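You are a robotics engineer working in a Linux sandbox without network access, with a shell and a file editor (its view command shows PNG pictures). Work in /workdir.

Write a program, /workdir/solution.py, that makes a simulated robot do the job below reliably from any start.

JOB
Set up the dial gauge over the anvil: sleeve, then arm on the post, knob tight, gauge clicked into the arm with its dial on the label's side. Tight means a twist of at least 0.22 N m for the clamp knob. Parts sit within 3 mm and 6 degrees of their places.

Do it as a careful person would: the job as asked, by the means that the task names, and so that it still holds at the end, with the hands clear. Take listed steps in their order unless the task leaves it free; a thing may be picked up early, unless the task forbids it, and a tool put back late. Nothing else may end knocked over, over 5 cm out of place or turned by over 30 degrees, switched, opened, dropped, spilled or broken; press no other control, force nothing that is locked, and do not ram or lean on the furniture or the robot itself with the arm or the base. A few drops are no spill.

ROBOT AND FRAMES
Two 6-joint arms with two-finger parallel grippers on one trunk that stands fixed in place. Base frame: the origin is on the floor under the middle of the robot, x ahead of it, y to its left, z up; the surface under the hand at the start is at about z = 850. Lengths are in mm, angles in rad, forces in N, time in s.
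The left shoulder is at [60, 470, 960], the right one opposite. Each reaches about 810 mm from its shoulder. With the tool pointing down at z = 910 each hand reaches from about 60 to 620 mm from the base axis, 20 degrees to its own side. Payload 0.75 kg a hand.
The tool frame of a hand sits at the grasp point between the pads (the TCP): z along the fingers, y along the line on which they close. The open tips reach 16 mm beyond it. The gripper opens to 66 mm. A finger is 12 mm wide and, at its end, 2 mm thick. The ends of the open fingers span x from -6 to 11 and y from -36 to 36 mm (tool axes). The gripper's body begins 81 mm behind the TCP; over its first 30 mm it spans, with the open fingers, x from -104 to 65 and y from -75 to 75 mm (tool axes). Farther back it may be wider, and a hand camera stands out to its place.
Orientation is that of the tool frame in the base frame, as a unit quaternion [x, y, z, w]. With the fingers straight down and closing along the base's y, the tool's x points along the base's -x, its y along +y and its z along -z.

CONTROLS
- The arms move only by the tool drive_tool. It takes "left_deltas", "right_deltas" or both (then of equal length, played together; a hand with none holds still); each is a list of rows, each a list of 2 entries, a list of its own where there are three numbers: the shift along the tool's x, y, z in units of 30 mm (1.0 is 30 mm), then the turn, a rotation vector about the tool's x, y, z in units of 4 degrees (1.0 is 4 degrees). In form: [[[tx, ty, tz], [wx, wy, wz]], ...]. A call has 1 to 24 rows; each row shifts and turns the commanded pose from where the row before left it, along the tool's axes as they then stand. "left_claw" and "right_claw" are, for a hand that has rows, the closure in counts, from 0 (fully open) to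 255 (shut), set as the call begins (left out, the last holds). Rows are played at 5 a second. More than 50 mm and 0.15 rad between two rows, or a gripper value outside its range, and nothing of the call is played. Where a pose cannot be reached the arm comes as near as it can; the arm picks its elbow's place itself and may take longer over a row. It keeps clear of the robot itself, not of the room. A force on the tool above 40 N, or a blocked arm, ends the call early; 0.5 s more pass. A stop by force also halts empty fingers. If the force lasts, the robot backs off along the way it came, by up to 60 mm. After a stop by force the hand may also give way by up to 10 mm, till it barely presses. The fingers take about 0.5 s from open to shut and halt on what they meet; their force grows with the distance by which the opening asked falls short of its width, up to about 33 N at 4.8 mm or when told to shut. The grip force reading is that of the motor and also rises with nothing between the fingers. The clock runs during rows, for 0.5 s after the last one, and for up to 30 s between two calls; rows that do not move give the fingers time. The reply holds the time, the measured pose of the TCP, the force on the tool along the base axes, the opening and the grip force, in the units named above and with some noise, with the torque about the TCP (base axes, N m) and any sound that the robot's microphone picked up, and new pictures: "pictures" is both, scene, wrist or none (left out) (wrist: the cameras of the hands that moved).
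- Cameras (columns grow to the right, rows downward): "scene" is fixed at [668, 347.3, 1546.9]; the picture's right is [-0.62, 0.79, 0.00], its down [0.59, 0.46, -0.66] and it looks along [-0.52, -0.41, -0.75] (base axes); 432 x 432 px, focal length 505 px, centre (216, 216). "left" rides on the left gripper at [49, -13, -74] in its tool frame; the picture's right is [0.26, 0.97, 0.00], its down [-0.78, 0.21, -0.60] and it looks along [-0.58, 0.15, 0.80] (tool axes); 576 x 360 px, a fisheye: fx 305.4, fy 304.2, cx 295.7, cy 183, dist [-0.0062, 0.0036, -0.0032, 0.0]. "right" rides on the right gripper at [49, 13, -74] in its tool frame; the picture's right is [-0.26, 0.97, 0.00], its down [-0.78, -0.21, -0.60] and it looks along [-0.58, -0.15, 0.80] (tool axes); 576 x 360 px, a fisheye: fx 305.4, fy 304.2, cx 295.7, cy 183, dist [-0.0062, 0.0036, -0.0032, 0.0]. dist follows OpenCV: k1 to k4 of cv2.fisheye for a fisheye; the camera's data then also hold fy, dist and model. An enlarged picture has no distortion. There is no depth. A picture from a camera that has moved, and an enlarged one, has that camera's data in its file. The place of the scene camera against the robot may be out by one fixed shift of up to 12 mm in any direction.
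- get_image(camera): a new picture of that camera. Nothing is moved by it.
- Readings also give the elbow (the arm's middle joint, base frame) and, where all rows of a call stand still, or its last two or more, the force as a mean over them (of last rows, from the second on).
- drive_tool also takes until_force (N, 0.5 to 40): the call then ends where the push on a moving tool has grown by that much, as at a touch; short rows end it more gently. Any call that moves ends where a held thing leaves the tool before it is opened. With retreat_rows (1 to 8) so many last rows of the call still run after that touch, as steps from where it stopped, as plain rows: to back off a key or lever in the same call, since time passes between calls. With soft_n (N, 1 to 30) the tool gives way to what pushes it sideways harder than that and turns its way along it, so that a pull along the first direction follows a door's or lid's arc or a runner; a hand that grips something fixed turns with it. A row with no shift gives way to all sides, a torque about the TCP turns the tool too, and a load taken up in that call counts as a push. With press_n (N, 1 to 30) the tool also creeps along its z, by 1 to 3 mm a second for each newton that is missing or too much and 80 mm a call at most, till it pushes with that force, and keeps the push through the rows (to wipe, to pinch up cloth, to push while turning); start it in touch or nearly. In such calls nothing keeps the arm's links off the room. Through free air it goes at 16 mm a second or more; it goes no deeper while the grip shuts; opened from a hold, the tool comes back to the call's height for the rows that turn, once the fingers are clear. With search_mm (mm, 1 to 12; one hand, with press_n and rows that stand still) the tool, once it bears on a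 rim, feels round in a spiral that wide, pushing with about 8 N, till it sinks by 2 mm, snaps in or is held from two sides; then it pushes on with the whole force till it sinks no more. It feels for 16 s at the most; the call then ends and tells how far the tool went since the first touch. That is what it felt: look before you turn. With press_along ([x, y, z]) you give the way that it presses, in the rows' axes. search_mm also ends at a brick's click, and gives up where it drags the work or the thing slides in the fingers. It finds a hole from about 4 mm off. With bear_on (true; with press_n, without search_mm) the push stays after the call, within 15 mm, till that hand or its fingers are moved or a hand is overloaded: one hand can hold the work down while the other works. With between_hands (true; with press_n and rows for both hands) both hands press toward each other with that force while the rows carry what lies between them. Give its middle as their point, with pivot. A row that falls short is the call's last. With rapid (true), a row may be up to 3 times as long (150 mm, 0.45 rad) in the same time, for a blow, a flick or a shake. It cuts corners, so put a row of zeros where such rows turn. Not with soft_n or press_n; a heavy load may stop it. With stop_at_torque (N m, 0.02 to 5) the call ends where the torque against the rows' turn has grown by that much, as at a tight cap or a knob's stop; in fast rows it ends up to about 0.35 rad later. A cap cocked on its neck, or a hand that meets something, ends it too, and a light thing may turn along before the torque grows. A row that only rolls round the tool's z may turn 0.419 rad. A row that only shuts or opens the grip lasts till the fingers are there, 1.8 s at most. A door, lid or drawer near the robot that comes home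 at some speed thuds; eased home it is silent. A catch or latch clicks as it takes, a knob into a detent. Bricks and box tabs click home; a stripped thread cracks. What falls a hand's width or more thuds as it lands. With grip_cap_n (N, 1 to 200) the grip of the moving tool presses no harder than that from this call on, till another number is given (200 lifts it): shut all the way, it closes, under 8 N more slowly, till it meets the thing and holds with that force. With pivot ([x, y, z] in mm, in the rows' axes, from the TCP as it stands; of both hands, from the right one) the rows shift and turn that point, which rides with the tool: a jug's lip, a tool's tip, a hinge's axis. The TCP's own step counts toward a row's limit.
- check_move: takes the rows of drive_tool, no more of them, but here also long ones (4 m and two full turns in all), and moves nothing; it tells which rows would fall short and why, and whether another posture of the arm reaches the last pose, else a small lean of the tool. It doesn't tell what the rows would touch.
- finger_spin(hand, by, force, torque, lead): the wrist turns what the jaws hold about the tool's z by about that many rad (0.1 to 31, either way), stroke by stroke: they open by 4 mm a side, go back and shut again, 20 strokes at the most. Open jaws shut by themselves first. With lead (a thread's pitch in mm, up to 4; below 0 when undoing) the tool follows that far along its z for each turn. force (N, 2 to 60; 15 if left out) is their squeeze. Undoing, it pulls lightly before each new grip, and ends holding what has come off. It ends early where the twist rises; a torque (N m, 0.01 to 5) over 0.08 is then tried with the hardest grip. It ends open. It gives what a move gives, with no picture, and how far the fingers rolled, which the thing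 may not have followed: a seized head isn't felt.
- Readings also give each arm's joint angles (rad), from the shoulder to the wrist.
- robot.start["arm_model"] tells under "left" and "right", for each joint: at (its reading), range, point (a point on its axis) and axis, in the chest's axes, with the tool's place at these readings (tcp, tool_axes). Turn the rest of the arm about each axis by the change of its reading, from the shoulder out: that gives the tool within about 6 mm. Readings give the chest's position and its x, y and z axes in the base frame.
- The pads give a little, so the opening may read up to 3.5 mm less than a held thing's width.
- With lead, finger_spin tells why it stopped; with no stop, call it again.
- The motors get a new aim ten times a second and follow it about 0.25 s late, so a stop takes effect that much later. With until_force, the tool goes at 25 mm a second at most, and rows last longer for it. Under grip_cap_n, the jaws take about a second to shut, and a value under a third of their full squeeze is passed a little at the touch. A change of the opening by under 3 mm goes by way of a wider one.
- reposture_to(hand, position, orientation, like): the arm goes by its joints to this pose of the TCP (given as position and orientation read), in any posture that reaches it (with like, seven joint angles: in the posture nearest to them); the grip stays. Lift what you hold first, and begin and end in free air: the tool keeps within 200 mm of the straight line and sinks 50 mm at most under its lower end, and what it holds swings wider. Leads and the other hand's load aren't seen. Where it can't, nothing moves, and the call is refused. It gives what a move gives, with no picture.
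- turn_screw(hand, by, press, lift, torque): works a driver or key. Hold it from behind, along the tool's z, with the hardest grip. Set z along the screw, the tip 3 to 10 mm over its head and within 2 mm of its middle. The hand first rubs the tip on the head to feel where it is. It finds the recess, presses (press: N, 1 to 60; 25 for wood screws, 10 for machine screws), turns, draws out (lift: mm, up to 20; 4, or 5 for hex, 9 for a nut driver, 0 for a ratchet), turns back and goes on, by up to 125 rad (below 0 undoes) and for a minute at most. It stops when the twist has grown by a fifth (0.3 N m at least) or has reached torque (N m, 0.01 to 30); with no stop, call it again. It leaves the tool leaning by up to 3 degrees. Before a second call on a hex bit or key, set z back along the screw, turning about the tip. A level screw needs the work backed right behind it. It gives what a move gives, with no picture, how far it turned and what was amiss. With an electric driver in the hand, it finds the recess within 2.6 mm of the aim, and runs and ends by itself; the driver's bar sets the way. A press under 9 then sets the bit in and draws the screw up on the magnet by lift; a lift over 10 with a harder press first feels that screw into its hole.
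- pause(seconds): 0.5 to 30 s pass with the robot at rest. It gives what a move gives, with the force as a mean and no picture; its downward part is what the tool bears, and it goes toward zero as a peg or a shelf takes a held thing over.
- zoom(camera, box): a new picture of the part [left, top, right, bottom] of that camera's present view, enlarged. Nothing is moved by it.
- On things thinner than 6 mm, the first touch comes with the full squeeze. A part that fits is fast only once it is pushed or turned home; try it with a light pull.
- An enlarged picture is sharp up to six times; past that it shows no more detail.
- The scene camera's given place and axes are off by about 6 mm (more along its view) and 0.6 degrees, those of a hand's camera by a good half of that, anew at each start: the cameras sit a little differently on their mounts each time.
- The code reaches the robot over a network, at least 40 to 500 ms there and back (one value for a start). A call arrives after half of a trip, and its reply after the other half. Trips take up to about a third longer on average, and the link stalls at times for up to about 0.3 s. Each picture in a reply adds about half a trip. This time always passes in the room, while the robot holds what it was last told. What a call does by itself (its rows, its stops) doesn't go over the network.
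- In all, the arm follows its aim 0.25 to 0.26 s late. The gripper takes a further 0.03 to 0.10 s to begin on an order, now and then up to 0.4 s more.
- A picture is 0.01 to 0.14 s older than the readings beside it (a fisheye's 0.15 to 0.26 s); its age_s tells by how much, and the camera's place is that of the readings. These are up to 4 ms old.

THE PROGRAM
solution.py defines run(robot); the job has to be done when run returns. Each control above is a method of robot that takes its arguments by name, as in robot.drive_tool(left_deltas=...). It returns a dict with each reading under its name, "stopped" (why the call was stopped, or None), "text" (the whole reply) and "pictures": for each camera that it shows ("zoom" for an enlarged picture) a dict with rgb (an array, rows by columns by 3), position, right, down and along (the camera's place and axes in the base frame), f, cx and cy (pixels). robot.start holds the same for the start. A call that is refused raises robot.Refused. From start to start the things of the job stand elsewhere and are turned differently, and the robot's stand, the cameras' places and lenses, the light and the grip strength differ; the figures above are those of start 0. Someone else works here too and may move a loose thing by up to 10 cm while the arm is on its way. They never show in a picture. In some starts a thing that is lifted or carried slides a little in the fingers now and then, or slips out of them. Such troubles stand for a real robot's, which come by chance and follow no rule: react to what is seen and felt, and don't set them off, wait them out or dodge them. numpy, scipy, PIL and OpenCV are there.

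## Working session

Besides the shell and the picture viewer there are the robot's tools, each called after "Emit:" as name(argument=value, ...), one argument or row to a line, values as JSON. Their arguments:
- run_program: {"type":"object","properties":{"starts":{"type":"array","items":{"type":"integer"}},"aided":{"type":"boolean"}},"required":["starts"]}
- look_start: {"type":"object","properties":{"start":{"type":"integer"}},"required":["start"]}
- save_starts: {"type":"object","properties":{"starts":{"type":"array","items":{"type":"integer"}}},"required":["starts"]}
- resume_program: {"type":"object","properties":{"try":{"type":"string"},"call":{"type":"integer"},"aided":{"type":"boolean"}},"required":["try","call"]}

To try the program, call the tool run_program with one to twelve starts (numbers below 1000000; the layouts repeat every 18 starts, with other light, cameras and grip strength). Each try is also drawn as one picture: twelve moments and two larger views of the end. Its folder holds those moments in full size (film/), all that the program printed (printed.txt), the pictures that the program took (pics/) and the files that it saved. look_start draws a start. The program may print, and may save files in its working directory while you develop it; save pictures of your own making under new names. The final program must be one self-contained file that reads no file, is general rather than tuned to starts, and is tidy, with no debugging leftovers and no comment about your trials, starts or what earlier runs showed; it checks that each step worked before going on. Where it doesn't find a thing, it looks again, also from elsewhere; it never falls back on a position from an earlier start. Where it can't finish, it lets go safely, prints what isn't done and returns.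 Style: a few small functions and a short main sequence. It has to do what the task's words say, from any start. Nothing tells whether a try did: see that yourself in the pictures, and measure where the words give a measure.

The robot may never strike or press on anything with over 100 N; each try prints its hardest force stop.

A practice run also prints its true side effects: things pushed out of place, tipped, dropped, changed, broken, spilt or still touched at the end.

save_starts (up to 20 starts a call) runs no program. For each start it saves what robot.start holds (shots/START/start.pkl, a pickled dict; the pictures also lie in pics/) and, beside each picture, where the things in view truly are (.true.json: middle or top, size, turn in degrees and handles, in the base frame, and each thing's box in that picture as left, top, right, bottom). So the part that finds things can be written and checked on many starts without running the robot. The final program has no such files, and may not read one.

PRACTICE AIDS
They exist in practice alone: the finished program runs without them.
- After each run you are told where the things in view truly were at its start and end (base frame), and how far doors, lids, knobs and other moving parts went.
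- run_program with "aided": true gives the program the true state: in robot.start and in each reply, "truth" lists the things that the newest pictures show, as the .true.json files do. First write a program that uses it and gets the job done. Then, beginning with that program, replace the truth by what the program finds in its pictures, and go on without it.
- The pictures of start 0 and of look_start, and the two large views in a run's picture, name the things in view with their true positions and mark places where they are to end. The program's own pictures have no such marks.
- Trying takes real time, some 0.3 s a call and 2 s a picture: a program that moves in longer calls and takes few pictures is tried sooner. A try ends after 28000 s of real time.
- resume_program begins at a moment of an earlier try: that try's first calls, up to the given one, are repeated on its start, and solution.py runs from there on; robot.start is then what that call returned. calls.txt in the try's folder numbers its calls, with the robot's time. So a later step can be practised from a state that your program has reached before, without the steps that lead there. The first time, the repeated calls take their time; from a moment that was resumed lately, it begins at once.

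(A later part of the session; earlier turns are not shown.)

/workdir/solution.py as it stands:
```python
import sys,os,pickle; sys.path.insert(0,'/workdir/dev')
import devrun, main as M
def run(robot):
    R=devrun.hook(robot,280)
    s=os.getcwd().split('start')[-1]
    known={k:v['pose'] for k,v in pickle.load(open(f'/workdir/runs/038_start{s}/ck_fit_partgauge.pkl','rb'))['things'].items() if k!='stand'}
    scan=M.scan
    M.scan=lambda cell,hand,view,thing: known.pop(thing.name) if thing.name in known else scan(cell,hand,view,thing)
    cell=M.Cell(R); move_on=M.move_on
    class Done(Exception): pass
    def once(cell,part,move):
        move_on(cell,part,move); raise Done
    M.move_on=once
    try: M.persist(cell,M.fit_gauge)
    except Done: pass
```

```bash
cd /workdir; sh build.sh; cp dev/main.py solution.py; cp solution.py dev/final_040.py; python3 -m pyflakes solution.py 2>&1 | head; python3 -c "import ast;ast.parse(open('solution.py').read())"; grep -n -i "open(\|pickle\|truth\|debug\|trial\|import " solution.py; awk 'length>135' solution.py | wc -l; cat src/b_kin.py src/c_vis.py
```

```text
python3.13: No module named pyflakes
6:from collections import namedtuple
7:from copy import copy
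8:from functools import lru_cache
9:from itertools import islice, product
11:import cv2
12:import numpy as np
13:from scipy.spatial import ConvexHull, cKDTree
14:from scipy.spatial.transform import Rotation
0
# ---------------------------------------------------------------- frames

X, Y, Z = np.eye(3)


def unit(v):
    return v / np.maximum(np.linalg.norm(v, axis=-1, keepdims=True), 1e-12)


def frame(rot=np.eye(3), at=(0, 0, 0)):
    t = np.eye(4)
    t[:3, :3], t[:3, 3] = rot, at
    return t


def shift(x=0.0, y=0.0, z=0.0):
    return frame(at=(x, y, z))


def turn(axis, angle):
    c, s = np.cos(angle), np.sin(angle)
    x, y, z = axis
    return frame(c * np.eye(3) + s * np.array([[0, -z, y], [z, 0, -x], [-y, x, 0]])
                 + (1 - c) * np.outer(axis, axis))


def inv(t):
    return frame(t[:3, :3].T, -t[:3, :3].T @ t[:3, 3])


def apply(t, points):
    return np.asarray(points, float) @ t[:3, :3].T + t[:3, 3]


def motion(step):
    """The frame of a shift and a rotation vector (six numbers)."""
    return frame(Rotation.from_rotvec(step[3:]).as_matrix(), step[:3])


def step_of(t):
    return np.r_[t[:3, 3], Rotation.from_matrix(t[:3, :3]).as_rotvec()]


def rigid(t):
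    """A frame, freed of the rounding errors that chains of products build up."""
    return motion(step_of(t))


def apart(a, b, lever):
    """How far two poses are apart, with their turn counted at a lever."""
    return np.linalg.norm(step_of(inv(a) @ b) * (1, 1, 1, lever, lever, lever))


def wrap(angle):
    return (angle + np.pi) % (2 * np.pi) - np.pi


def yaw_of(t):
    return np.arctan2(t[1, 0], t[0, 0])


# ---------------------------------------------------------------- arm kinematics

SHOULDER = {"left": np.array([60.0, 470, 960]), "right": np.array([60.0, -470, 960])}
ELBOW_OFFSET, UPPER_ARM, FOREARM, WRIST = 59.55, 300.0, 300.0, 199.75
JOINT_LOW = np.array([-3.0, -1.7, 0.40, -2.9, -1.75, -2.95])
JOINT_HIGH = np.array([3.0, 1.18, 2.9, 2.9, 2.13, 2.95])


def forward(side, q):
    return (frame(at=SHOULDER[side]) @ turn(Z, q[0]) @ turn(Y, q[1]) @ shift(ELBOW_OFFSET, 0, UPPER_ARM)
            @ turn(Y, q[2]) @ shift(z=FOREARM) @ turn(Z, q[3]) @ turn(Y, q[4]) @ turn(Z, q[5]) @ shift(z=WRIST))


def inverse(side, pose):
    """Joint angles for a tool pose (elbow up, wrist bent down); a pose out of reach gets a straight elbow."""
    w = pose[:3, 3] - WRIST * pose[:3, 2] - SHOULDER[side]
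    upper, lean = np.hypot(ELBOW_OFFSET, UPPER_ARM), np.arctan2(ELBOW_OFFSET, UPPER_ARM)
    bend = np.arccos(np.clip((w @ w - upper ** 2 - FOREARM ** 2) / (2 * upper * FOREARM), -1, 1))
    waist = np.arctan2(w[1], w[0])
    lift = (np.arctan2(np.hypot(w[0], w[1]), w[2]) - lean
            - np.arctan2(FOREARM * np.sin(bend), upper + FOREARM * np.cos(bend)))
    r = (turn(Z, waist) @ turn(Y, lift + lean + bend))[:3, :3].T @ pose[:3, :3]
    return np.array([waist, lift, bend + lean, np.arctan2(r[1, 2], r[0, 2]),
                     np.arccos(np.clip(r[2, 2], -1, 1)), np.arctan2(r[2, 1], -r[2, 0])])


def joint_margin(q):
    return min((q - JOINT_LOW).min(), (JOINT_HIGH - q).min(), q[4] - 0.25)

# ---------------------------------------------------------------- shapes

# Each finish: brightness and yellowness against the bench top (log ratios), and how far its brightness can be trusted.
FINISH = {"bench": (0.0, 0.0, 0.35), "dark": (-1.3, 0.0, 0.3), "hole": (-1.8, 0.0, 0.5), "steel": (-0.2, 0.0, 0.55),
          "white": (0.1, 0.0, 0.2), "yellow": (-0.6, 1.2, 0.5), "blue": (-0.7, -0.7, 0.4), "wood": (-0.4, 0.6, 0.4)}


def edge_points(edges, place):
    """Points along edges (two ends, two face normals, whether the faces blend), with what their edge has."""
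    p, q, f, g, smooth = (np.array(v) for v in zip(*edges))
    counts = np.maximum(1, (np.linalg.norm(q - p, axis=1) / 1.5 + 0.37).astype(int))
    k = np.repeat(np.arange(len(p)), counts)
    share = np.concatenate([(np.arange(n) + 0.5) / n for n in counts])
    rot = place[:3, :3].T
    return apply(place, p[k] + share[:, None] * (q - p)[k]), unit(q - p)[k] @ rot, np.stack([f, g], 1)[k] @ rot, smooth[k]


class Solid:
    """A prism along the z of its place, perhaps with a chamfered hole: points on its edges, and what it hides."""

    def __init__(self, outline, low, high, finish, place=np.eye(4), hole=None, chamfer=0.0, glossy=False):
        self.low, self.high, self.finish, self.local = low, high, FINISH[finish], inv(place)
        loops = [np.asarray(outline, float)] + ([] if hole is None else [np.asarray(hole, float)[::-1]])
        self.corners = np.vstack(loops)
        self.sides = np.vstack([np.roll(loop, -1, 0) - loop for loop in loops])
        edges = []
        for loop, sunk in zip(loops, (0, chamfer)):
            a = np.c_[loop, np.zeros(len(loop))]
            b = np.roll(a, -1, 0)
            normals = unit(np.cross(b - a, Z))
            mouth = a.mean(0) + (a - a.mean(0)) * (1 + sunk / abs((a[0] - a.mean(0)) @ normals[0])) + high * Z
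            for i, n in enumerate(normals):
                edges.append((a[i] + (high - sunk) * Z, b[i] + (high - sunk) * Z, n, Z, False))
                if sunk:
                    edges.append((mouth[i - 1], mouth[i], Z, Z, False))
                if high - low > 1:
                    edges.append((a[i] + low * Z, b[i] + low * Z, n, -Z, False))
                    edges.append((a[i] + low * Z, a[i] + (high - sunk) * Z, n, normals[i - 1], n @ normals[i - 1] > 0.5))
        self.points, self.tangents, self.faces, self.smooth = edge_points(edges, place)
        self.glossy = np.full(len(self.points), glossy)

    def moved(self, pose, edged=True):
        """The solid at another place. Without edges it only hides what is behind it."""
        solid = copy(self)
        solid.local, solid.points = self.local @ inv(pose), apply(pose, self.points)
        solid.tangents, solid.faces = self.tangents @ pose[:3, :3].T, edged * self.faces @ pose[:3, :3].T
        return solid

    def entry(self, eye, rays):
        """Where along each ray it enters the solid (inf for a miss)."""
        eye, rays = apply(self.local, eye), rays @ self.local[:3, :3].T + 1e-9
        to, across = self.corners - eye[:2], self.sides[:, ::-1] * (1, -1)
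        rate = rays[:, :2] @ across.T
        wall = (to * across).sum(1) / rate
        share = (np.outer(rays[:, 1], to[:, 0]) - np.outer(rays[:, 0], to[:, 1])) / rate
        crossed, height = (share >= 0) & (share < 1), eye[2] + wall * rays[:, 2:]
        cap = (np.where(rays[:, 2] < 0, self.high, self.low) - eye[2]) / rays[:, 2]
        on_cap = ((crossed & (wall > cap[:, None])).sum(1) % 2 == 1) & (cap > 0)
        on_wall = crossed & (wall > 0) & (height > self.low) & (height < self.high)
        return np.minimum(np.where(on_cap, cap, np.inf), np.where(on_wall, wall, np.inf).min(1))


class Lump:
    """The convex hull of some points, to be used like a Solid."""

    def __init__(self, corners, finish):
        hull, self.finish = ConvexHull(corners), FINISH[finish]
        self.corners, self.planes = hull.points, hull.equations
        edges = [(*hull.points[np.intersect1d(hull.simplices[i], hull.simplices[j])], self.planes[i, :3], self.planes[j, :3], True)
                 for i, near in enumerate(hull.neighbors) for j in near if i < j and self.planes[i, :3] @ self.planes[j, :3] < 0.999]
        self.points, self.tangents, self.faces, self.smooth = edge_points(edges, np.eye(4))
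        self.glossy = np.full(len(self.points), False)

    def entry(self, eye, rays):
        rate = rays @ self.planes[:, :3].T + 1e-12
        t = -(self.planes[:, :3] @ eye + self.planes[:, 3]) / rate
        first = np.where(rate < 0, t, -np.inf).max(1)
        return np.where((first > 0) & (first < np.where(rate > 0, t, np.inf).min(1)), first, np.inf)

    def distance(self, points):
        return (points @ self.planes[:, :3].T + self.planes[:, 3]).max(1).min(initial=np.inf)


def circle(radius, x=0.0, y=0.0, lobes=0, depth=0.0):
    n = 70 if radius > 10 else 36
    a = np.arange(n) * 2 * np.pi / n
    r = radius - depth * (1 - np.cos(lobes * a)) / 2
    return np.c_[x + r * np.cos(a), y + r * np.sin(a)]


def rectangle(x0, x1, y0, y1):
    return [(x0, y0), (x1, y0), (x1, y1), (x0, y1)]


class Shape:
    def __init__(self, *solids):
        self.solids = solids
        for name in ("points", "tangents", "faces", "smooth", "glossy"):
            setattr(self, name, np.concatenate([getattr(s, name) for s in solids]))


# ---------------------------------------------------------------- pictures

class View:
    """An enlarged picture with its camera."""

    def __init__(self, picture):
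        self.rgb = picture["rgb"]
        axes = np.column_stack([picture["right"], picture["down"], picture["along"]])
        self.pose = frame(Rotation.from_matrix(axes).as_matrix(), picture["position"])
        self.f, self.centre = picture["f"], np.array([picture["cx"], picture["cy"]]) - 0.5
        r, g, b = self.rgb.astype(np.float32).transpose(2, 0, 1) + 12
        light = (r + g + b) / 3
        self.tone = np.dstack([light, (r + g) / 2 - b]) / cv2.GaussianBlur(light, (0, 0), 25)[..., None]
        self.blurred = {}

    def project(self, points):
        return self.centre + self.f * points[..., :2] / np.maximum(points[..., 2:], 1e-3)

    def rays(self, pixels):
        return np.concatenate([(pixels - self.centre) / self.f, np.ones(pixels.shape[:-1] + (1,))], -1)

    def holds(self, pixels, rim=3):
        return ((pixels > rim) & (pixels < np.array(self.rgb.shape[1::-1]) - 1 - rim)).all(-1)

    def sample(self, pixels, blur):
        if blur not in self.blurred:
            self.blurred[blur] = cv2.GaussianBlur(self.tone, (0, 0), blur)
        p = pixels.astype(np.float32)
        return cv2.remap(self.blurred[blur], p[..., 0], p[..., 1], cv2.INTER_LINEAR, borderMode=cv2.BORDER_REPLICATE)


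def first_hits(things, rays):
    """For rays from the camera: the depth, the finish and the number of the first of the things that each meets."""
    depth, finish = np.full(len(rays), np.inf), np.tile(FINISH["bench"], (len(rays), 1))
    which = np.full(len(rays), -1)
    for k, (shape, pose) in enumerate(things):
        eye, turned = inv(pose)[:3, 3], rays @ pose[:3, :3]
        for solid in shape.solids:
            t = solid.entry(eye, turned)
            nearer = t < depth
            depth[nearer], finish[nearer], which[nearer] = t[nearer], solid.finish, k
    return depth, finish, which


class Edges:
    """The edge points of a shape that a view shows, and the step in tone to be expected at each."""

    def __init__(self, view, shape, pose, others=(), most=500):
        # A glossy face that is seen at a flat angle mirrors the bench and shows no edge of its own.
        facing = np.einsum("nij,nj->ni", shape.faces, unit(inv(pose)[:3, 3] - shape.points)) > 0.4 * shape.glossy[:, None]
        points = apply(pose, shape.points)
        keep = np.flatnonzero(np.where(shape.smooth, facing[:, 0] != facing[:, 1], facing.any(1))
                              & (points[:, 2] > 15) & view.holds(view.project(points)))
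        keep = keep[np.linspace(0, len(keep) - 1, min(most, len(keep))).astype(int)]
        self.view, self.points, self.tangents = view, shape.points[keep], shape.tangents[keep]
        points, pixels, normals = self.placed(pose)
        rays = view.rays(np.vstack([pixels + 1.5 * normals, pixels - 1.5 * normals]))
        depth, finish, _ = (v.reshape(2, len(keep), *v.shape[1:]) for v in first_hits([(shape, pose), *others], rays))
        before = (points[:, 2] - 1.0 - depth) * view.f / points[:, 2]
        seen = (before.max(0) < 12) & (before.min(0) < 1.5)
        if others:
            rays = view.rays(np.vstack([pixels + k * normals for k in (-8, 8)]))
            seen &= first_hits(others, rays)[0].reshape(2, -1).min(0) > points[:, 2]
        step = finish[0, :, :2] - finish[1, :, :2]
        step[np.abs(step[:, 0]) < finish[:, :, 2].sum(0), 0] = 0
        step[:, 0] *= np.where(step[:, 1] == 0, 1, 0.3)
        self.points, self.tangents, self.step = self.points[seen], self.tangents[seen], unit(step[seen])
        self.signed = self.step.any(1)

    def placed(self, pose):
        points = apply(pose, self.points)
        pixels = self.view.project(points)
        along = unit(self.view.project(points + 0.1 * self.tangents @ pose[:3, :3].T) - pixels)
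        return points, pixels, np.c_[along[:, 1], -along[:, 0]]

    def strength(self, pixels, normals, reach):
        """How well the picture shows each expected step, at places up to reach pixels to either side."""
        stride = max(0.5, reach / 10)
        offsets = np.arange(-round(reach / stride) - 2, round(reach / stride) + 3) * stride
        tone = self.view.sample(pixels[:, None] + offsets[:, None] * normals[:, None], max(0.9, 0.8 * stride))
        slope = (tone[:, 2:] - tone[:, :-2]) * max(1.0, 0.9 / stride)
        signed = np.maximum((slope * self.step[:, None]).sum(2), 0)
        return offsets[1:-1], np.where(self.signed[:, None], signed, np.abs(slope[..., 0]))

    def match(self, pose, reach):
        """For each point: how far off the picture's edge lies, its weight, and how a change of pose moves the point."""
        points, pixels, normals = self.placed(pose)
        offsets, strength = self.strength(pixels, normals, reach)
        before, peak, after = strength[:, :-2], strength[:, 1:-1], strength[:, 2:]
        merit = np.where((peak >= before) & (peak > after), np.sqrt(peak), 0) * np.exp(-0.7 * (offsets[1:-1] / reach) ** 2)
        at = np.arange(len(points)), merit.argmax(1)
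        bend = np.minimum(before[at] - 2 * peak[at] + after[at], -1e-9)
        off = offsets[1:-1][at[1]] + np.clip((before[at] - after[at]) / bend / 2, -0.5, 0.5) * (offsets[1] - offsets[0])
        weight = np.clip(peak[at] / 0.12 - 0.15, 0, 1) * (merit[at] > 0) * np.where(self.signed, 1, 0.5)
        pull = np.c_[normals, -(normals * points[:, :2]).sum(1) / points[:, 2]] * self.view.f / points[:, 2:]
        pull = pull @ pose[:3, :3]
        return off, weight, np.c_[pull, np.cross(self.points, pull)]

    def agreement(self, pose, reach):
        """The share of the points that have an edge of the picture close by."""
        if len(self.points) < 15:
            return 0.0
        off, weight, _ = self.match(pose, reach)
        return (weight * np.exp(-(2 * off / reach) ** 2)).sum() / np.where(self.signed, 1, 0.5).sum()


def doubt(pose, across, up, tilt, yaw, pivot=None):
    """The prior for a pose that may be out by so many mm and degrees, along and about the room's axes at a pivot."""
    axes = np.kron(np.eye(2), pose[:3, :3])
    if pivot is not None:
        axes[:3, 3:] = np.cross(pose[:3, :3].T, pivot - pose[:3, 3]).T
    return axes.T @ np.diag(1 / np.r_[across, across, up, np.radians([tilt, tilt, yaw])] ** 2) @ axes


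def fit(view, shape, guess, prior, others=(), reaches=(12, 8, 5, 3, 2)):
    """The pose of a shape in the camera's frame, drawn to the picture's edges, and the share of them that fits."""
    pose = guess = rigid(guess)
    for reach in reaches:
        edges = Edges(view, shape, pose, others)
        if len(edges.points) < 15:
            return pose, 0.0
        for _ in range(3):
            off, weight, jacobian = edges.match(pose, reach)
            change, away = np.zeros(6), step_of(inv(guess) @ pose)
            for width in (1.0, 0.5, 0.3):
                w = weight / (1 + ((off - jacobian @ change) / (width * reach)) ** 2) ** 2 / (1 + reach ** 2 / 4)
                change = np.linalg.solve(jacobian.T @ (w[:, None] * jacobian) + prior, jacobian.T @ (w * off) - prior @ away)
            pose = pose @ motion(change)
    return pose, edges.agreement(pose, 3)


class Slopes:
    """The steps in tone of some images, for finding an outline by trying it at many shifts."""

    PAD = 70

    def __init__(self, *tones):
        slopes = [np.nan_to_num(np.dstack(np.gradient(cv2.GaussianBlur(t, (0, 0), 1.0), axis=(1, 0)))) for t in tones]
        self.slopes = [np.pad(s / (np.linalg.norm(s, axis=2, keepdims=True) + 0.04), [(self.PAD,) * 2] * 2 + [(0, 0)]) for s in slopes]
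        self.known = {}

    def response(self, angle, step):
        """How much each pixel, in the best of the images, looks like a step in the direction of an angle."""
        if (angle, step) not in self.known:
            mixes = np.kron(turn(Z, -angle)[:2, :2], step if any(step) else (1, 0))
            across, along = np.array([cv2.transform(slope, mixes) for slope in self.slopes]).transpose(3, 0, 1, 2)
            fitting = np.maximum(across, 0) ** 2 if any(step) else 0.5 * across ** 2
            self.known[angle, step] = (fitting - 0.6 * along ** 2).max(0)
        return self.known[angle, step]

    def vote(self, pixels, normals, steps, span):
        """The mean response of some edge points at shifts of up to span (columns, rows)."""
        angles = np.round(np.arctan2(normals[:, 1], normals[:, 0]) * 8 / np.pi) * np.pi / 8
        total = sum(self.response(angle, tuple(np.round(step * 2) / 2))[v:v + 2 * span[1] + 1, u:u + 2 * span[0] + 1]
                    for (u, v), angle, step in zip(np.rint(pixels).astype(int) + self.PAD - span, angles, steps))
        return total / np.where(steps.any(1), 1, 0.5).sum()


def locate(view, shape, guess, prior, others, angle):
    """As fit, for a guess that may be off by the given angle as the camera sees it."""
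    edges = Edges(view, shape, guess, others, most=160)
    if len(edges.points) < 15:
        return guess, 0.0
    points, pixels, normals = edges.placed(guess)
    shrink = float(np.clip(np.ptp(pixels, axis=0).max() / 70, 2, 6))
    tone = cv2.resize(view.tone, None, fx=1 / shrink, fy=1 / shrink, interpolation=cv2.INTER_AREA)
    span, middle = min(int(angle * view.f / shrink) + 1, Slopes.PAD - 2), points.mean(0)
    fits = [fit(view, shape, guess, prior, others, (5, 3, 2))]
    votes = Slopes(tone).vote((pixels + 0.5) / shrink - 0.5, normals, edges.step, (span, span))
    for _ in range(2):
        v, u = np.unravel_index(votes.argmax(), votes.shape)
        moved = view.rays(view.project(middle) + (np.array([u, v]) - span) * shrink) * middle[2]
        fits.append(fit(view, shape, shift(*(moved - middle)) @ guess, prior, others, (18, 12, 8, 5, 3, 2)))
        votes[max(v - 3, 0):v + 4, max(u - 3, 0):u + 4] = 0
    return max(fits, key=lambda f: f[1])
```

Emit:
run_program(
  starts=[90,91,92,93,94,95,96,97,98,99,100,101],
)

```text
start 90: the program ran to its end; ended at 1061 s after 561 calls; force stops 0; side effects: none; picture: runs/040_start90/film.png
truly, at the start (base frame, mm): height sleeve middle [428.0, 208.0, 867.0], turned 160.0 degrees; gauge arm middle [261.0, -9.0, 859.0], turned 92.0 degrees; clamp knob middle [412.0, 142.0, 863.0], turned -36.0 degrees; dial gauge middle [317.0, -16.0, 865.0], turned -33.0 degrees; gauge rest middle [390.0, -120.0, 876.0], turned -90.0 degrees; gauge stand middle [405.0, 15.0, 902.0], turned -90.0 degrees; parts scale tare button middle [514.0, 145.0, 869.0], slid to -0.0 (shut 0.0, open 2.0); gap gauge middle [550.0, 348.0, 882.0], turned -82.0 degrees; gauge block middle [520.0, 420.0, 884.0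], turned -90.0 degrees; granite surface plate middle [550.0, 380.0, 865.0], turned -90.0 degrees; gauge block middle [547.0, 420.0, 884.0], turned -87.0 degrees; parts scale middle [600.0, 200.0, 859.0], turned -90.0 degrees; gauge block middle [574.0, 420.0, 884.0], turned -84.0 degrees; lot card middle [535.0, 35.0, 851.0], turned -86.0 degrees; ink pad middle [600.0, -100.0, 858.0], turned -90.0 degrees; short shim middle [645.0, 364.0, 851.0], turned -93.0 degrees
truly, at the end (base frame, mm): height sleeve middle [397.0, 60.0, 908.0], turned 137.0 degrees; gauge arm middle [401.0, 27.0, 934.0], turned -84.0 degrees; clamp knob middle [398.0, 60.0, 956.0], turned -149.0 degrees; dial gauge middle [405.0, -12.0, 953.0], turned -84.0 degrees; gauge block middle [520.0, 420.0, 884.0], turned -90.0 degrees; gauge rest middle [392.0, -122.0, 876.0], turned -90.0 degrees; gauge block middle [547.0, 420.0, 884.0], turned -87.0 degrees; gap gauge middle [550.0, 348.0, 882.0], turned -82.0 degrees; granite surface plate middle [550.0, 380.0, 865.0], turned -90.0 degrees; gauge block middle [574.0, 420.0, 884.0], turned -84.0 degrees; parts scale tare button middle [514.0, 145.0, 869.0], slid to -0.0 (shut 0.0, open 2.0); gauge stand middle [401.0, 22.0, 902.0], turned -85.0 degrees
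truly, parts that move: parts scale tare button slides from 0 (shut) to 2 (open) mm: -0 at the start, -0 to -0 on the way, -0 at the end
Done: sleeve on the post.
Trying again: the arm is not where it was.
Done: arm on the post.
Done: knob on its stud.
Done: knob tight.
Done: gauge clicked into the arm.

start 91: the program ran to its end; ended at 1078 s after 577 calls; force stops 0; side effects: none; picture: runs/040_start91/film.png
truly, at the start (base frame, mm): height sleeve middle [421.0, 126.0, 867.0], turned -27.0 degrees; gauge arm middle [326.0, -88.0, 859.0], turned 55.0 degrees; clamp knob middle [289.0, -174.0, 863.0], turned -8.0 degrees; dial gauge middle [449.0, -22.0, 860.0], turned -104.0 degrees; gauge rest middle [440.0, -270.0, 876.0], turned -90.0 degrees; gauge stand middle [455.0, -135.0, 902.0], turned -90.0 degrees; parts scale tare button middle [564.0, -5.0, 869.0], slid to -0.0 (shut 0.0, open 2.0); gap gauge middle [600.0, 198.0, 882.0], turned -82.0 degrees; gauge block middle [570.0, 270.0, 884.0], turned -90.0 degrees; lot card middle [585.0, -115.0, 851.0], turned -86.0 degrees; granite surface plate middle [600.0, 230.0, 865.0], turned -90.0 degrees; gauge block middle [597.0, 270.0, 884.0], turned -87.0 degrees; parts scale middle [650.0, 50.0, 859.0], turned -90.0 degrees; ink pad middle [650.0, -250.0, 858.0], turned -90.0 degrees; gauge block middle [624.0, 270.0, 884.0], turned -84.0 degrees
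truly, at the end (base frame, mm): height sleeve middle [453.0, -98.0, 907.0], turned 170.0 degrees; gauge arm middle [457.0, -131.0, 934.0], turned -83.0 degrees; clamp knob middle [453.0, -98.0, 956.0], turned -76.0 degrees; dial gauge middle [462.0, -169.0, 954.0], turned -83.0 degrees; gauge rest middle [440.0, -270.0, 876.0], turned -90.0 degrees; gauge stand middle [459.0, -135.0, 902.0], turned -81.0 degrees; gauge block middle [570.0, 270.0, 884.0], turned -90.0 degrees; gauge block middle [597.0, 270.0, 884.0], turned -87.0 degrees
truly, parts that move: parts scale tare button slides from 0 (shut) to 2 (open) mm: -0 at the start, -0 to -0 on the way, -0 at the end
Done: sleeve on the post.
Done: arm on the post.
Done: knob on its stud.
Done: knob tight.
Done: gauge clicked into the arm.

start 92: the program ran to its end; ended at 928 s after 427 calls; force stops 0; side effects: none; picture: runs/040_start92/film.png
truly, at the start (base frame, mm): height sleeve middle [304.0, 110.0, 867.0], turned -25.0 degrees; gauge arm middle [285.0, 21.0, 859.0], turned 20.0 degrees; clamp knob middle [261.0, -82.0, 863.0], turned -175.0 degrees; dial gauge middle [330.0, -111.0, 860.0], turned -179.0 degrees; gauge rest middle [390.0, -220.0, 876.0], turned -90.0 degrees; gauge stand middle [405.0, -85.0, 902.0], turned -90.0 degrees; ink pad middle [600.0, -200.0, 858.0], turned -90.0 degrees; parts scale tare button middle [514.0, 45.0, 869.0], slid to -0.0 (shut 0.0, open 2.0); lot card middle [535.0, -65.0, 851.0], turned -86.0 degrees; gap gauge middle [550.0, 248.0, 882.0], turned -82.0 degrees; gauge block middle [520.0, 320.0, 884.0], turned -90.0 degrees; granite surface plate middle [550.0, 280.0, 865.0], turned -90.0 degrees; parts scale middle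 [600.0, 100.0, 859.0], turned -90.0 degrees; gauge block middle [547.0, 320.0, 884.0], turned -87.0 degrees; gauge block middle [574.0, 320.0, 884.0], turned -84.0 degrees; rubber stamp middle [730.0, -210.0, 889.0], turned -90.0 degrees
truly, at the end (base frame, mm): height sleeve middle [400.0, -46.0, 908.0], turned -101.0 degrees; gauge arm middle [402.0, -80.0, 934.0], turned -87.0 degrees; clamp knob middle [400.0, -47.0, 956.0], turned 112.0 degrees; dial gauge middle [404.0, -119.0, 953.0], turned -89.0 degrees; gauge rest middle [390.0, -220.0, 876.0], turned -90.0 degrees; gauge block middle [520.0, 320.0, 884.0], turned -90.0 degrees; gauge block middle [547.0, 320.0, 884.0], turned -87.0 degrees; gap gauge middle [550.0, 248.0, 882.0], turned -82.0 degrees; granite surface plate middle [550.0, 280.0, 865.0], turned -90.0 degrees; gauge block middle [574.0, 320.0, 884.0], turned -84.0 degrees; gauge stand middle [401.0, -85.0, 902.0], turned -88.0 degrees
truly, parts that move: parts scale tare button slides from 0 (shut) to 2 (open) mm: -0 at the start, -0 to -0 on the way, -0 at the end
Done: sleeve on the post.
Done: arm on the post.
Trying again: the knob is not seen on the stand.
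Done: knob on its stud.
Done: knob tight.
Done: gauge clicked into the arm.

start 93: the program ran to its end; ended at 923 s after 487 calls; force stops 0; side effects: none; picture: runs/040_start93/film.png
truly, at the start (base frame, mm): height sleeve middle [303.0, 123.0, 867.0], turned -44.0 degrees; gauge arm middle [293.0, -30.0, 859.0], turned -143.0 degrees; clamp knob middle [264.0, -169.0, 863.0], turned -110.0 degrees; dial gauge middle [365.0, -149.0, 860.0], turned 155.0 degrees; gauge stand middle [405.0, -35.0, 902.0], turned -90.0 degrees; gauge rest middle [430.0, -175.0, 876.0], turned -97.0 degrees; parts scale tare button middle [514.0, 95.0, 869.0], slid to -0.0 (shut 0.0, open 2.0); lot card middle [535.0, -15.0, 851.0], turned -86.0 degrees; ink pad middle [600.0, -150.0, 858.0], turned -90.0 degrees; parts scale middle [600.0, 150.0, 859.0], turned -90.0 degrees; gap gauge middle [550.0, 298.0, 882.0], turned -82.0 degrees; granite surface plate middle [550.0, 330.0, 865.0], turned -90.0 degrees
truly, at the end (base frame, mm): height sleeve middle [401.0, 16.0, 907.0], turned 55.0 degrees; gauge arm middle [405.0, -18.0, 934.0], turned -81.0 degrees; clamp knob middle [401.0, 15.0, 956.0], turned 106.0 degrees; dial gauge middle [411.0, -56.0, 953.0], turned -78.0 degrees; gauge block middle [520.0, 370.0, 884.0], turned -90.0 degrees; gauge rest middle [430.0, -175.0, 876.0], turned -97.0 degrees; gauge block middle [547.0, 370.0, 884.0], turned -87.0 degrees; gap gauge middle [550.0, 298.0, 882.0], turned -82.0 degrees; granite surface plate middle [550.0, 330.0, 865.0], turned -90.0 degrees; gauge block middle [574.0, 370.0, 884.0], turned -84.0 degrees
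truly, parts that move: parts scale tare button slides from 0 (shut) to 2 (open) mm: -0 at the start, -0 to -0 on the way, -0 at the end
Done: sleeve on the post.
Done: arm on the post.
Done: knob on its stud.
Done: knob tight.
Done: gauge clicked into the arm.

start 94: the program ran to its end; ended at 940 s after 500 calls; force stops 0; side effects: none; picture: runs/040_start94/film.png
truly, at the start (base frame, mm): height sleeve middle [244.0, 59.0, 867.0], turned 91.0 degrees; gauge arm middle [327.0, -91.0, 859.0], turned -93.0 degrees; clamp knob middle [274.0, -74.0, 863.0], turned -169.0 degrees; dial gauge middle [348.0, 19.0, 860.0], turned 93.0 degrees; gauge rest middle [390.0, -220.0, 876.0], turned -90.0 degrees; gauge stand middle [405.0, -85.0, 902.0], turned -90.0 degrees; parts scale tare button middle [514.0, 45.0, 869.0], slid to -0.0 (shut 0.0, open 2.0); lot card middle [535.0, -65.0, 851.0], turned -86.0 degrees; gap gauge middle [550.0, 248.0, 882.0], turned -82.0 degrees; ink pad middle [600.0, -200.0, 858.0], turned -90.0 degrees; gauge block middle [520.0, 320.0, 884.0], turned -90.0 degrees; parts scale middle [600.0, 100.0, 859.0], turned -90.0 degrees; granite surface plate middle [550.0, 280.0, 865.0], turned -90.0 degrees; gauge block middle [547.0, 320.0, 884.0], turned -87.0 degrees; gauge block middle [574.0, 320.0, 884.0], turned -84.0 degrees
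truly, at the end (base frame, mm): height sleeve middle [404.0, -38.0, 908.0], turned -34.0 degrees; gauge arm middle [399.0, -71.0, 934.0], turned -97.0 degrees; clamp knob middle [403.0, -38.0, 956.0], turned -176.0 degrees; dial gauge middle [394.0, -109.0, 953.0], turned -99.0 degrees; gauge rest middle [390.0, -220.0, 876.0], turned -90.0 degrees; gauge block middle [520.0, 320.0, 884.0], turned -90.0 degrees; gauge block middle [547.0, 320.0, 884.0], turned -87.0 degrees; gap gauge middle [550.0, 248.0, 882.0], turned -82.0 degrees; granite surface plate middle [550.0, 280.0, 865.0], turned -90.0 degrees; gauge block middle [574.0, 320.0, 884.0], turned -84.0 degrees; gauge stand middle [397.0, -75.0, 902.0], turned -99.0 degrees
truly, parts that move: parts scale tare button slides from 0 (shut) to 2 (open) mm: -0 at the start, -0 to -0 on the way, -0 at the end
Done: sleeve on the post.
Done: arm on the post.
Trying again: the knob is not where it was.
Done: knob on its stud.
Done: knob tight.
Done: gauge clicked into the arm.

start 95: the program ran to its end; ended at 1084 s after 556 calls; force stops 0; side effects: none; picture: runs/040_start95/film.png
truly, at the start (base frame, mm): height sleeve middle [363.0, 151.0, 867.0], turned 100.0 degrees; gauge arm middle [303.0, 33.0, 859.0], turned -72.0 degrees; clamp knob middle [421.0, 159.0, 863.0], turned 174.0 degrees; dial gauge middle [242.0, -92.0, 860.0], turned 98.0 degrees; gauge rest middle [390.0, -120.0, 876.0], turned -90.0 degrees; gauge stand middle [405.0, 15.0, 902.0], turned -90.0 degrees; gap gauge middle [550.0, 348.0, 882.0], turned -82.0 degrees; gauge block middle [520.0, 420.0, 884.0], turned -90.0 degrees; granite surface plate middle [550.0, 380.0, 865.0], turned -90.0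 degrees; gauge block middle [547.0, 420.0, 884.0], turned -87.0 degrees; gauge block middle [574.0, 420.0, 884.0], turned -84.0 degrees; parts scale middle [600.0, 200.0, 859.0], turned -90.0 degrees; lot card middle [535.0, 35.0, 851.0], turned -86.0 degrees; short shim middle [645.0, 364.0, 851.0], turned -93.0 degrees; short shim middle [661.0, 366.0, 851.0], turned -93.0 degrees; ink pad middle [600.0, -100.0, 858.0], turned -90.0 degrees
truly, at the end (base frame, mm): height sleeve middle [402.0, 62.0, 907.0], turned -3.0 degrees; gauge arm middle [407.0, 29.0, 934.0], turned -82.0 degrees; clamp knob middle [402.0, 62.0, 956.0], turned 105.0 degrees; dial gauge middle [411.0, -10.0, 954.0], turned -82.0 degrees; gauge block middle [520.0, 420.0, 884.0], turned -90.0 degrees; gauge rest middle [390.0, -120.0, 876.0], turned -90.0 degrees; gauge block middle [547.0, 420.0, 884.0], turned -87.0 degrees; gap gauge middle [550.0, 348.0, 882.0], turned -82.0 degrees; granite surface plate middle [550.0, 380.0, 865.0], turned -90.0 degrees; gauge block middle [574.0, 420.0, 884.0], turned -84.0 degrees; parts scale tare button middle [514.0, 145.0, 869.0], slid to -0.0 (shut 0.0, open 2.0); gauge stand middle [407.0, 24.0, 902.0], turned -83.0 degrees
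truly, parts that move: parts scale tare button slides from 0 (shut) to 2 (open) mm: -0 at the start, -0 to -0 on the way, -0 at the end
Trying again: the sleeve slipped out of the left hand.
Trying again: the sleeve slipped out of the left hand.
Done: sleeve on the post.
Trying again: the arm slipped out of the left hand.
Done: arm on the post.
Done: knob on its stud.
Done: knob tight.
Done: gauge clicked into the arm.

start 96: the program ran to its end; ended at 976 s after 504 calls; force stops 0; side effects: none; picture: runs/040_start96/film.png
truly, at the start (base frame, mm): height sleeve middle [302.0, 0.0, 867.0], turned 97.0 degrees; gauge arm middle [365.0, 232.0, 859.0], turned -106.0 degrees; clamp knob middle [308.0, -56.0, 863.0], turned -112.0 degrees; dial gauge middle [492.0, -29.0, 860.0], turned -33.0 degrees; gauge stand middle [455.0, 115.0, 902.0], turned -90.0 degrees; gauge rest middle [440.0, -20.0, 876.0], turned -90.0 degrees; parts scale tare button middle [564.0, 245.0, 869.0], slid to -0.0 (shut 0.0, open 2.0); lot card middle [585.0, 135.0, 851.0], turned -86.0 degrees; parts scale middle [650.0, 300.0, 859.0], turned -90.0 degrees; ink pad middle [650.0, 0.0, 858.0], turned -90.0 degrees; gap gauge middle [600.0, 448.0, 882.0], turned -82.0 degrees
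truly, at the end (base frame, mm): height sleeve middle [456.0, 152.0, 908.0], turned -50.0 degrees; gauge arm middle [456.0, 119.0, 934.0], turned -90.0 degrees; clamp knob middle [455.0, 153.0, 956.0], turned -77.0 degrees; dial gauge middle [455.0, 81.0, 953.0], turned -90.0 degrees; gauge stand middle [455.0, 115.0, 902.0], turned -90.0 degrees; parts scale tare button middle [564.0, 245.0, 869.0], slid to -0.0 (shut 0.0, open 2.0); gap gauge middle [600.0, 448.0, 882.0], turned -82.0 degrees; granite surface plate middle [600.0, 480.0, 865.0], turned -90.0 degrees
truly, parts that move: parts scale tare button slides from 0 (shut) to 2 (open) mm: -0 at the start, -0 to -0 on the way, -0 at the end
Done: sleeve on the post.
Done: arm on the post.
Trying again: the knob is not where it was.
Done: knob on its stud.
Done: knob tight.
Done: gauge clicked into the arm.

start 97: the program ran to its end; ended at 785 s after 428 calls; force stops 0; side effects: none; picture: runs/040_start97/film.png
truly, at the start (base frame, mm): height sleeve middle [354.0, 181.0, 867.0], turned -174.0 degrees; gauge arm middle [297.0, 1.0, 859.0], turned 87.0 degrees; clamp knob middle [284.0, -133.0, 863.0], turned 158.0 degrees; dial gauge middle [266.0, 93.0, 860.0], turned 108.0 degrees; gauge rest middle [402.0, -134.0, 876.0], turned -114.0 degrees; gauge stand middle [405.0, 15.0, 902.0], turned -90.0 degrees; parts scale tare button middle [514.0, 145.0, 869.0], slid to -0.0 (shut 0.0, open 2.0); lot card middle [535.0, 35.0, 851.0], turned -86.0 degrees; ink pad middle [600.0, -100.0, 858.0], turned -90.0 degrees; parts scale middle [600.0, 200.0, 859.0], turned -90.0 degrees; gap gauge middle [550.0, 348.0, 882.0], turned -82.0 degrees; granite surface plate middle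 [550.0, 380.0, 865.0], turned -90.0 degrees; gauge block middle [520.0, 420.0, 884.0], turned -90.0 degrees
truly, at the end (base frame, mm): height sleeve middle [402.0, 57.0, 908.0], turned -175.0 degrees; gauge arm middle [404.0, 24.0, 934.0], turned -87.0 degrees; clamp knob middle [402.0, 57.0, 956.0], turned -142.0 degrees; dial gauge middle [406.0, -15.0, 953.0], turned -88.0 degrees; gauge rest middle [402.0, -134.0, 876.0], turned -114.0 degrees; gap gauge middle [550.0, 348.0, 882.0], turned -82.0 degrees; granite surface plate middle [550.0, 380.0, 865.0], turned -90.0 degrees; parts scale tare button middle [514.0, 145.0, 869.0], slid to -0.0 (shut 0.0, open 2.0)
truly, parts that move: parts scale tare button slides from 0 (shut) to 2 (open) mm: -0 at the start, -0 to -0 on the way, -0 at the end
Done: sleeve on the post.
Done: arm on the post.
Done: knob on its stud.
Done: knob tight.
Done: gauge clicked into the arm.

start 98: the program ran to its end; ended at 1077 s after 603 calls; force stops 0; side effects: none; picture: runs/040_start98/film.png
truly, at the start (base frame, mm): height sleeve middle [314.0, 16.0, 867.0], turned 78.0 degrees; gauge arm middle [397.0, 79.0, 859.0], turned 10.0 degrees; clamp knob middle [341.0, -137.0, 863.0], turned -159.0 degrees; dial gauge middle [487.0, -197.0, 860.0], turned -55.0 degrees; gauge rest middle [440.0, -170.0, 876.0], turned -90.0 degrees; gauge stand middle [455.0, -35.0, 902.0], turned -90.0 degrees; parts scale tare button middle [564.0, 95.0, 869.0], slid to -0.0 (shut 0.0, open 2.0); lot card middle [585.0, -15.0, 851.0], turned -86.0 degrees; ink pad middle [650.0, -150.0, 858.0], turned -90.0 degrees; gap gauge middle [600.0, 298.0, 882.0], turned -82.0 degrees; parts scale middle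 [650.0, 150.0, 859.0], turned -90.0 degrees
truly, at the end (base frame, mm): height sleeve middle [453.0, 7.0, 907.0], turned -12.0 degrees; gauge arm middle [454.0, -27.0, 934.0], turned -88.0 degrees; clamp knob middle [453.0, 6.0, 956.0], turned -129.0 degrees; dial gauge middle [455.0, -66.0, 954.0], turned -89.0 degrees; gauge rest middle [440.0, -170.0, 876.0], turned -90.0 degrees; gauge block middle [597.0, 370.0, 884.0], turned -87.0 degrees; gap gauge middle [600.0, 298.0, 882.0], turned -82.0 degrees; granite surface plate middle [600.0, 330.0, 865.0], turned -90.0 degrees; gauge block middle [624.0, 370.0, 884.0], turned -84.0 degrees
truly, parts that move: parts scale tare button slides from 0 (shut) to 2 (open) mm: -0 at the start, -0 to -0 on the way, -0 at the end
Trying again: the sleeve is not where it was.
Done: sleeve on the post.
Done: arm on the post.
Done: knob on its stud.
Done: knob tight.
Done: gauge clicked into the arm.

start 99: the program ran to its end; ended at 1017 s after 585 calls; force stops 0; side effects: none; picture: runs/040_start99/film.png
truly, at the start (base frame, mm): height sleeve middle [310.0, 141.0, 867.0], turned -173.0 degrees; gauge arm middle [450.0, 275.0, 859.0], turned 109.0 degrees; clamp knob middle [322.0, 67.0, 863.0], turned -80.0 degrees; dial gauge middle [365.0, -13.0, 860.0], turned -91.0 degrees; gauge rest middle [440.0, -70.0, 876.0], turned -90.0 degrees; gauge stand middle [455.0, 65.0, 902.0], turned -90.0 degrees; lot card middle [585.0, 85.0, 851.0], turned -86.0 degrees; parts scale tare button middle [564.0, 195.0, 869.0], slid to -0.0 (shut 0.0, open 2.0); ink pad middle [650.0, -50.0, 858.0], turned -90.0 degrees; gap gauge middle [600.0, 398.0, 882.0], turned -82.0 degrees; gauge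 block middle [570.0, 470.0, 884.0], turned -90.0 degrees; gauge block middle [597.0, 470.0, 884.0], turned -87.0 degrees; granite surface plate middle [600.0, 430.0, 865.0], turned -90.0 degrees
truly, at the end (base frame, mm): height sleeve middle [456.0, 103.0, 907.0], turned 15.0 degrees; gauge arm middle [455.0, 69.0, 934.0], turned -90.0 degrees; clamp knob middle [455.0, 103.0, 956.0], turned -131.0 degrees; dial gauge middle [455.0, 31.0, 954.0], turned -90.0 degrees; gauge block middle [570.0, 470.0, 884.0], turned -90.0 degrees; gap gauge middle [600.0, 398.0, 882.0], turned -82.0 degrees; gauge block middle [597.0, 470.0, 884.0], turned -87.0 degrees; granite surface plate middle [600.0, 430.0, 865.0], turned -90.0 degrees; gauge rest middle [440.0, -70.0, 876.0], turned -90.0 degrees; parts scale tare button middle [564.0, 195.0, 869.0], slid to -0.0 (shut 0.0, open 2.0); gauge stand middle [456.0, 65.0, 902.0], turned -89.0 degrees
truly, parts that move: parts scale tare button slides from 0 (shut) to 2 (open) mm: -0 at the start, -0 to -0 on the way, -0 at the end
Done: sleeve on the post.
Done: arm on the post.
Done: knob on its stud.
Done: knob tight.
Done: gauge clicked into the arm.

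start 100: the program ran to its end; ended at 1373 s after 659 calls; force stops 0; side effects: none; picture: runs/040_start100/film.png
truly, at the start (base frame, mm): height sleeve middle [328.0, 149.0, 867.0], turned 77.0 degrees; gauge arm middle [334.0, 22.0, 859.0], turned 116.0 degrees; clamp knob middle [315.0, -122.0, 863.0], turned -39.0 degrees; dial gauge middle [444.0, 102.0, 860.0], turned -144.0 degrees; gauge stand middle [455.0, -35.0, 902.0], turned -90.0 degrees; gauge rest middle [440.0, -170.0, 876.0], turned -90.0 degrees; parts scale tare button middle [564.0, 95.0, 869.0], slid to -0.0 (shut 0.0, open 2.0); gap gauge middle [600.0, 298.0, 882.0], turned -82.0 degrees; gauge block middle [570.0, 370.0, 884.0], turned -90.0 degrees; granite surface plate middle [600.0, 330.0, 865.0], turned -90.0 degrees; lot card middle [585.0, -15.0, 851.0], turned -86.0 degrees; parts scale middle [650.0, 150.0, 859.0], turned -90.0 degrees; gauge block middle [597.0, 370.0, 884.0], turned -87.0 degrees; gauge block middle [624.0, 370.0, 884.0], turned -84.0 degrees; ink pad middle [650.0, -150.0, 858.0], turned -90.0 degrees
truly, at the end (base frame, mm): height sleeve middle [457.0, 4.0, 907.0], turned -15.0 degrees; gauge arm middle [456.0, -30.0, 934.0], turned -90.0 degrees; clamp knob middle [456.0, 3.0, 956.0], turned -56.0 degrees; dial gauge middle [456.0, -69.0, 954.0], turned -90.0 degrees; gauge rest middle [440.0, -170.0, 876.0], turned -90.0 degrees; gauge block middle [570.0, 370.0, 884.0], turned -90.0 degrees; gauge block middle [597.0, 370.0, 884.0], turned -87.0 degrees; gap gauge middle [600.0, 298.0, 882.0], turned -82.0 degrees; granite surface plate middle [600.0, 330.0, 865.0], turned -90.0 degrees; gauge block middle [624.0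, 370.0, 884.0], turned -84.0 degrees
truly, parts that move: parts scale tare button slides from 0 (shut) to 2 (open) mm: -0 at the start, -0 to -0 on the way, -0 at the end
Done: sleeve on the post.
Trying again: the arm slipped out of the left hand.
Trying again: there is no room for that grasp of the arm.
Trying again: neither hand can take the arm.
Done: arm on the post.
Done: knob on its stud.
Done: knob tight.
Done: gauge clicked into the arm.

start 101: the program ran to its end; ended at 939 s after 495 calls; force stops 0; side effects: none; picture: runs/040_start101/film.png
truly, at the start (base frame, mm): height sleeve middle [427.0, 196.0, 867.0], turned 167.0 degrees; gauge arm middle [268.0, -18.0, 859.0], turned 88.0 degrees; clamp knob middle [319.0, -136.0, 863.0], turned 53.0 degrees; dial gauge middle [374.0, 37.0, 860.0], turned -102.0 degrees; gauge stand middle [405.0, -85.0, 902.0], turned -90.0 degrees; gauge rest middle [390.0, -220.0, 876.0], turned -90.0 degrees; parts scale tare button middle [514.0, 45.0, 869.0], slid to -0.0 (shut 0.0, open 2.0); lot card middle [535.0, -65.0, 851.0], turned -86.0 degrees; gap gauge middle [550.0, 248.0, 882.0], turned -82.0 degrees; gauge block middle [520.0, 320.0, 884.0], turned -90.0 degrees; granite surface plate middle [550.0, 280.0, 865.0], turned -90.0 degrees; parts scale middle [600.0, 100.0, 859.0], turned -90.0 degrees; ink pad middle [600.0, -200.0, 858.0], turned -90.0 degrees; gauge block middle [547.0, 320.0, 884.0], turned -87.0 degrees; gauge block middle [574.0, 320.0, 884.0], turned -84.0 degrees
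truly, at the end (base frame, mm): height sleeve middle [405.0, -44.0, 907.0], turned 91.0 degrees; gauge arm middle [405.0, -78.0, 934.0], turned -90.0 degrees; clamp knob middle [405.0, -45.0, 956.0], turned -83.0 degrees; dial gauge middle [404.0, -117.0, 954.0], turned -90.0 degrees; gauge rest middle [390.0, -220.0, 876.0], turned -90.0 degrees; gauge block middle [520.0, 320.0, 884.0], turned -90.0 degrees; gauge block middle [547.0, 320.0, 884.0], turned -87.0 degrees; gap gauge middle [550.0, 248.0, 882.0], turned -82.0 degrees; granite surface plate middle [550.0, 280.0, 865.0], turned -90.0 degrees; gauge block middle [574.0, 320.0, 884.0], turned -84.0 degrees; gauge stand middle [405.0, -83.0, 902.0], turned -90.0 degrees
truly, parts that move: parts scale tare button slides from 0 (shut) to 2 (open) mm: -0 at the start, -0 to -0 on the way, -0 at the end
Done: sleeve on the post.
Done: arm on the post.
Done: knob on its stud.
Done: knob tight.
Done: gauge clicked into the arm.
```

```bash
cd /workdir; ls runs/040_start93 runs/040_start93/film; ls runs/040_start93/pics | tail -6; tail -25 runs/040_start93/calls.txt | cut -c1-260; cat dev/yaws.py
```

```text
runs/040_start93:
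calls.txt
film
film.png
pics
printed.txt
solution.py

runs/040_start93/film:
00_0s.png
01_26s.png
02_97s.png
03_123s.png
04_171s.png
05_218s.png
06_305s.png
07_381s.png
08_474s.png
09_585s.png
10_800s.png
11_923s.png
525_zoom.json
525_zoom.png
526_zoom.json
526_zoom.png
532_zoom.json
532_zoom.png
463 873.5 s zoom
464 876.3 s drive_tool
465 878.2 s drive_tool
466 880.0 s drive_tool
467 880.2 s zoom
468 882.1 s drive_tool
469 883.9 s drive_tool
470 884.1 s zoom
471 886.5 s drive_tool
472 888.4 s drive_tool
473 890.2 s drive_tool
474 890.4 s zoom
475 896.0 s drive_tool
476 902.6 s drive_tool
477 902.8 s zoom
478 903.5 s zoom
479 906.4 s drive_tool
480 908.5 s drive_tool
481 909.6 s drive_tool
482 912.3 s drive_tool
483 913.4 s drive_tool
484 913.6 s zoom
485 919.9 s drive_tool
486 921.5 s drive_tool
487 922.6 s drive_tool
"""arm yaw against the stand through a run, and the end places in the stand's frame: python3 dev/yaws.py RUN"""
import sys,glob,re,numpy as np; sys.path.insert(0,'/workdir/dev')
from rig0 import load
def one(d):
    L=load(d+'/log.pkl'); T={}; seq=[]; txt=open(d+'/out.txt').read()
    m=re.search(r'\[(\d+)\] TIGHTEN',txt); p=re.search(r'\[(\d+)\] PULL_TIGHT',txt); c=re.search(r'\[(\d+)\] CHECK_CLAMP',txt)
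    if not(m and p and c): return d[-11:]+' -'
    a,b,c=int(m[1]),int(p[1]),int(c[1]); last=None
    for i,(n,k,r) in enumerate(L):
        tr={t['name']:t for t in (r or {}).get('truth') or []}; T.update(tr)
        if 'gauge arm' in tr and 'gauge stand' in tr and i>a-25:
            y=int(tr['gauge arm']['yaw']-tr['gauge stand']['yaw']); seq.append(('<' if i<a else 't' if i<b else 'P' if i<=c else '>')+str(y))
    s=[x for j,x in enumerate(seq) if j==0 or x!=seq[j-1]]
    S=T['gauge stand']; y=np.radians(S['yaw']+90); R=np.array([[np.cos(y),np.sin(y)],[-np.sin(y),np.cos(y)]])
    g=R@(np.array(T['dial gauge']['centre'][:2])-S['centre'][:2])-(0,-34)
    seen=re.findall(r'see . arm [\d.]+ \d+ \[.* (\S+)\]',txt[txt.index('CHECK_CLAMP'):])[:1]
    return f"{d[-11:]} {' '.join(s)} | seen {seen} gauge off {g.round(1)} z {T['dial gauge']['centre'][2]} yaw {T['dial gauge']['yaw']-S['yaw']} stand {S['centre'][:2]} {S['yaw']}"
if __name__=='__main__':
    import multiprocessing as mp
    with mp.Pool(2) as p:
        for r in p.imap(one,sorted(sum((glob.glob(f'/workdir/runs/{x}*') for x in sys.argv[1:]),[]))): print(r)
```

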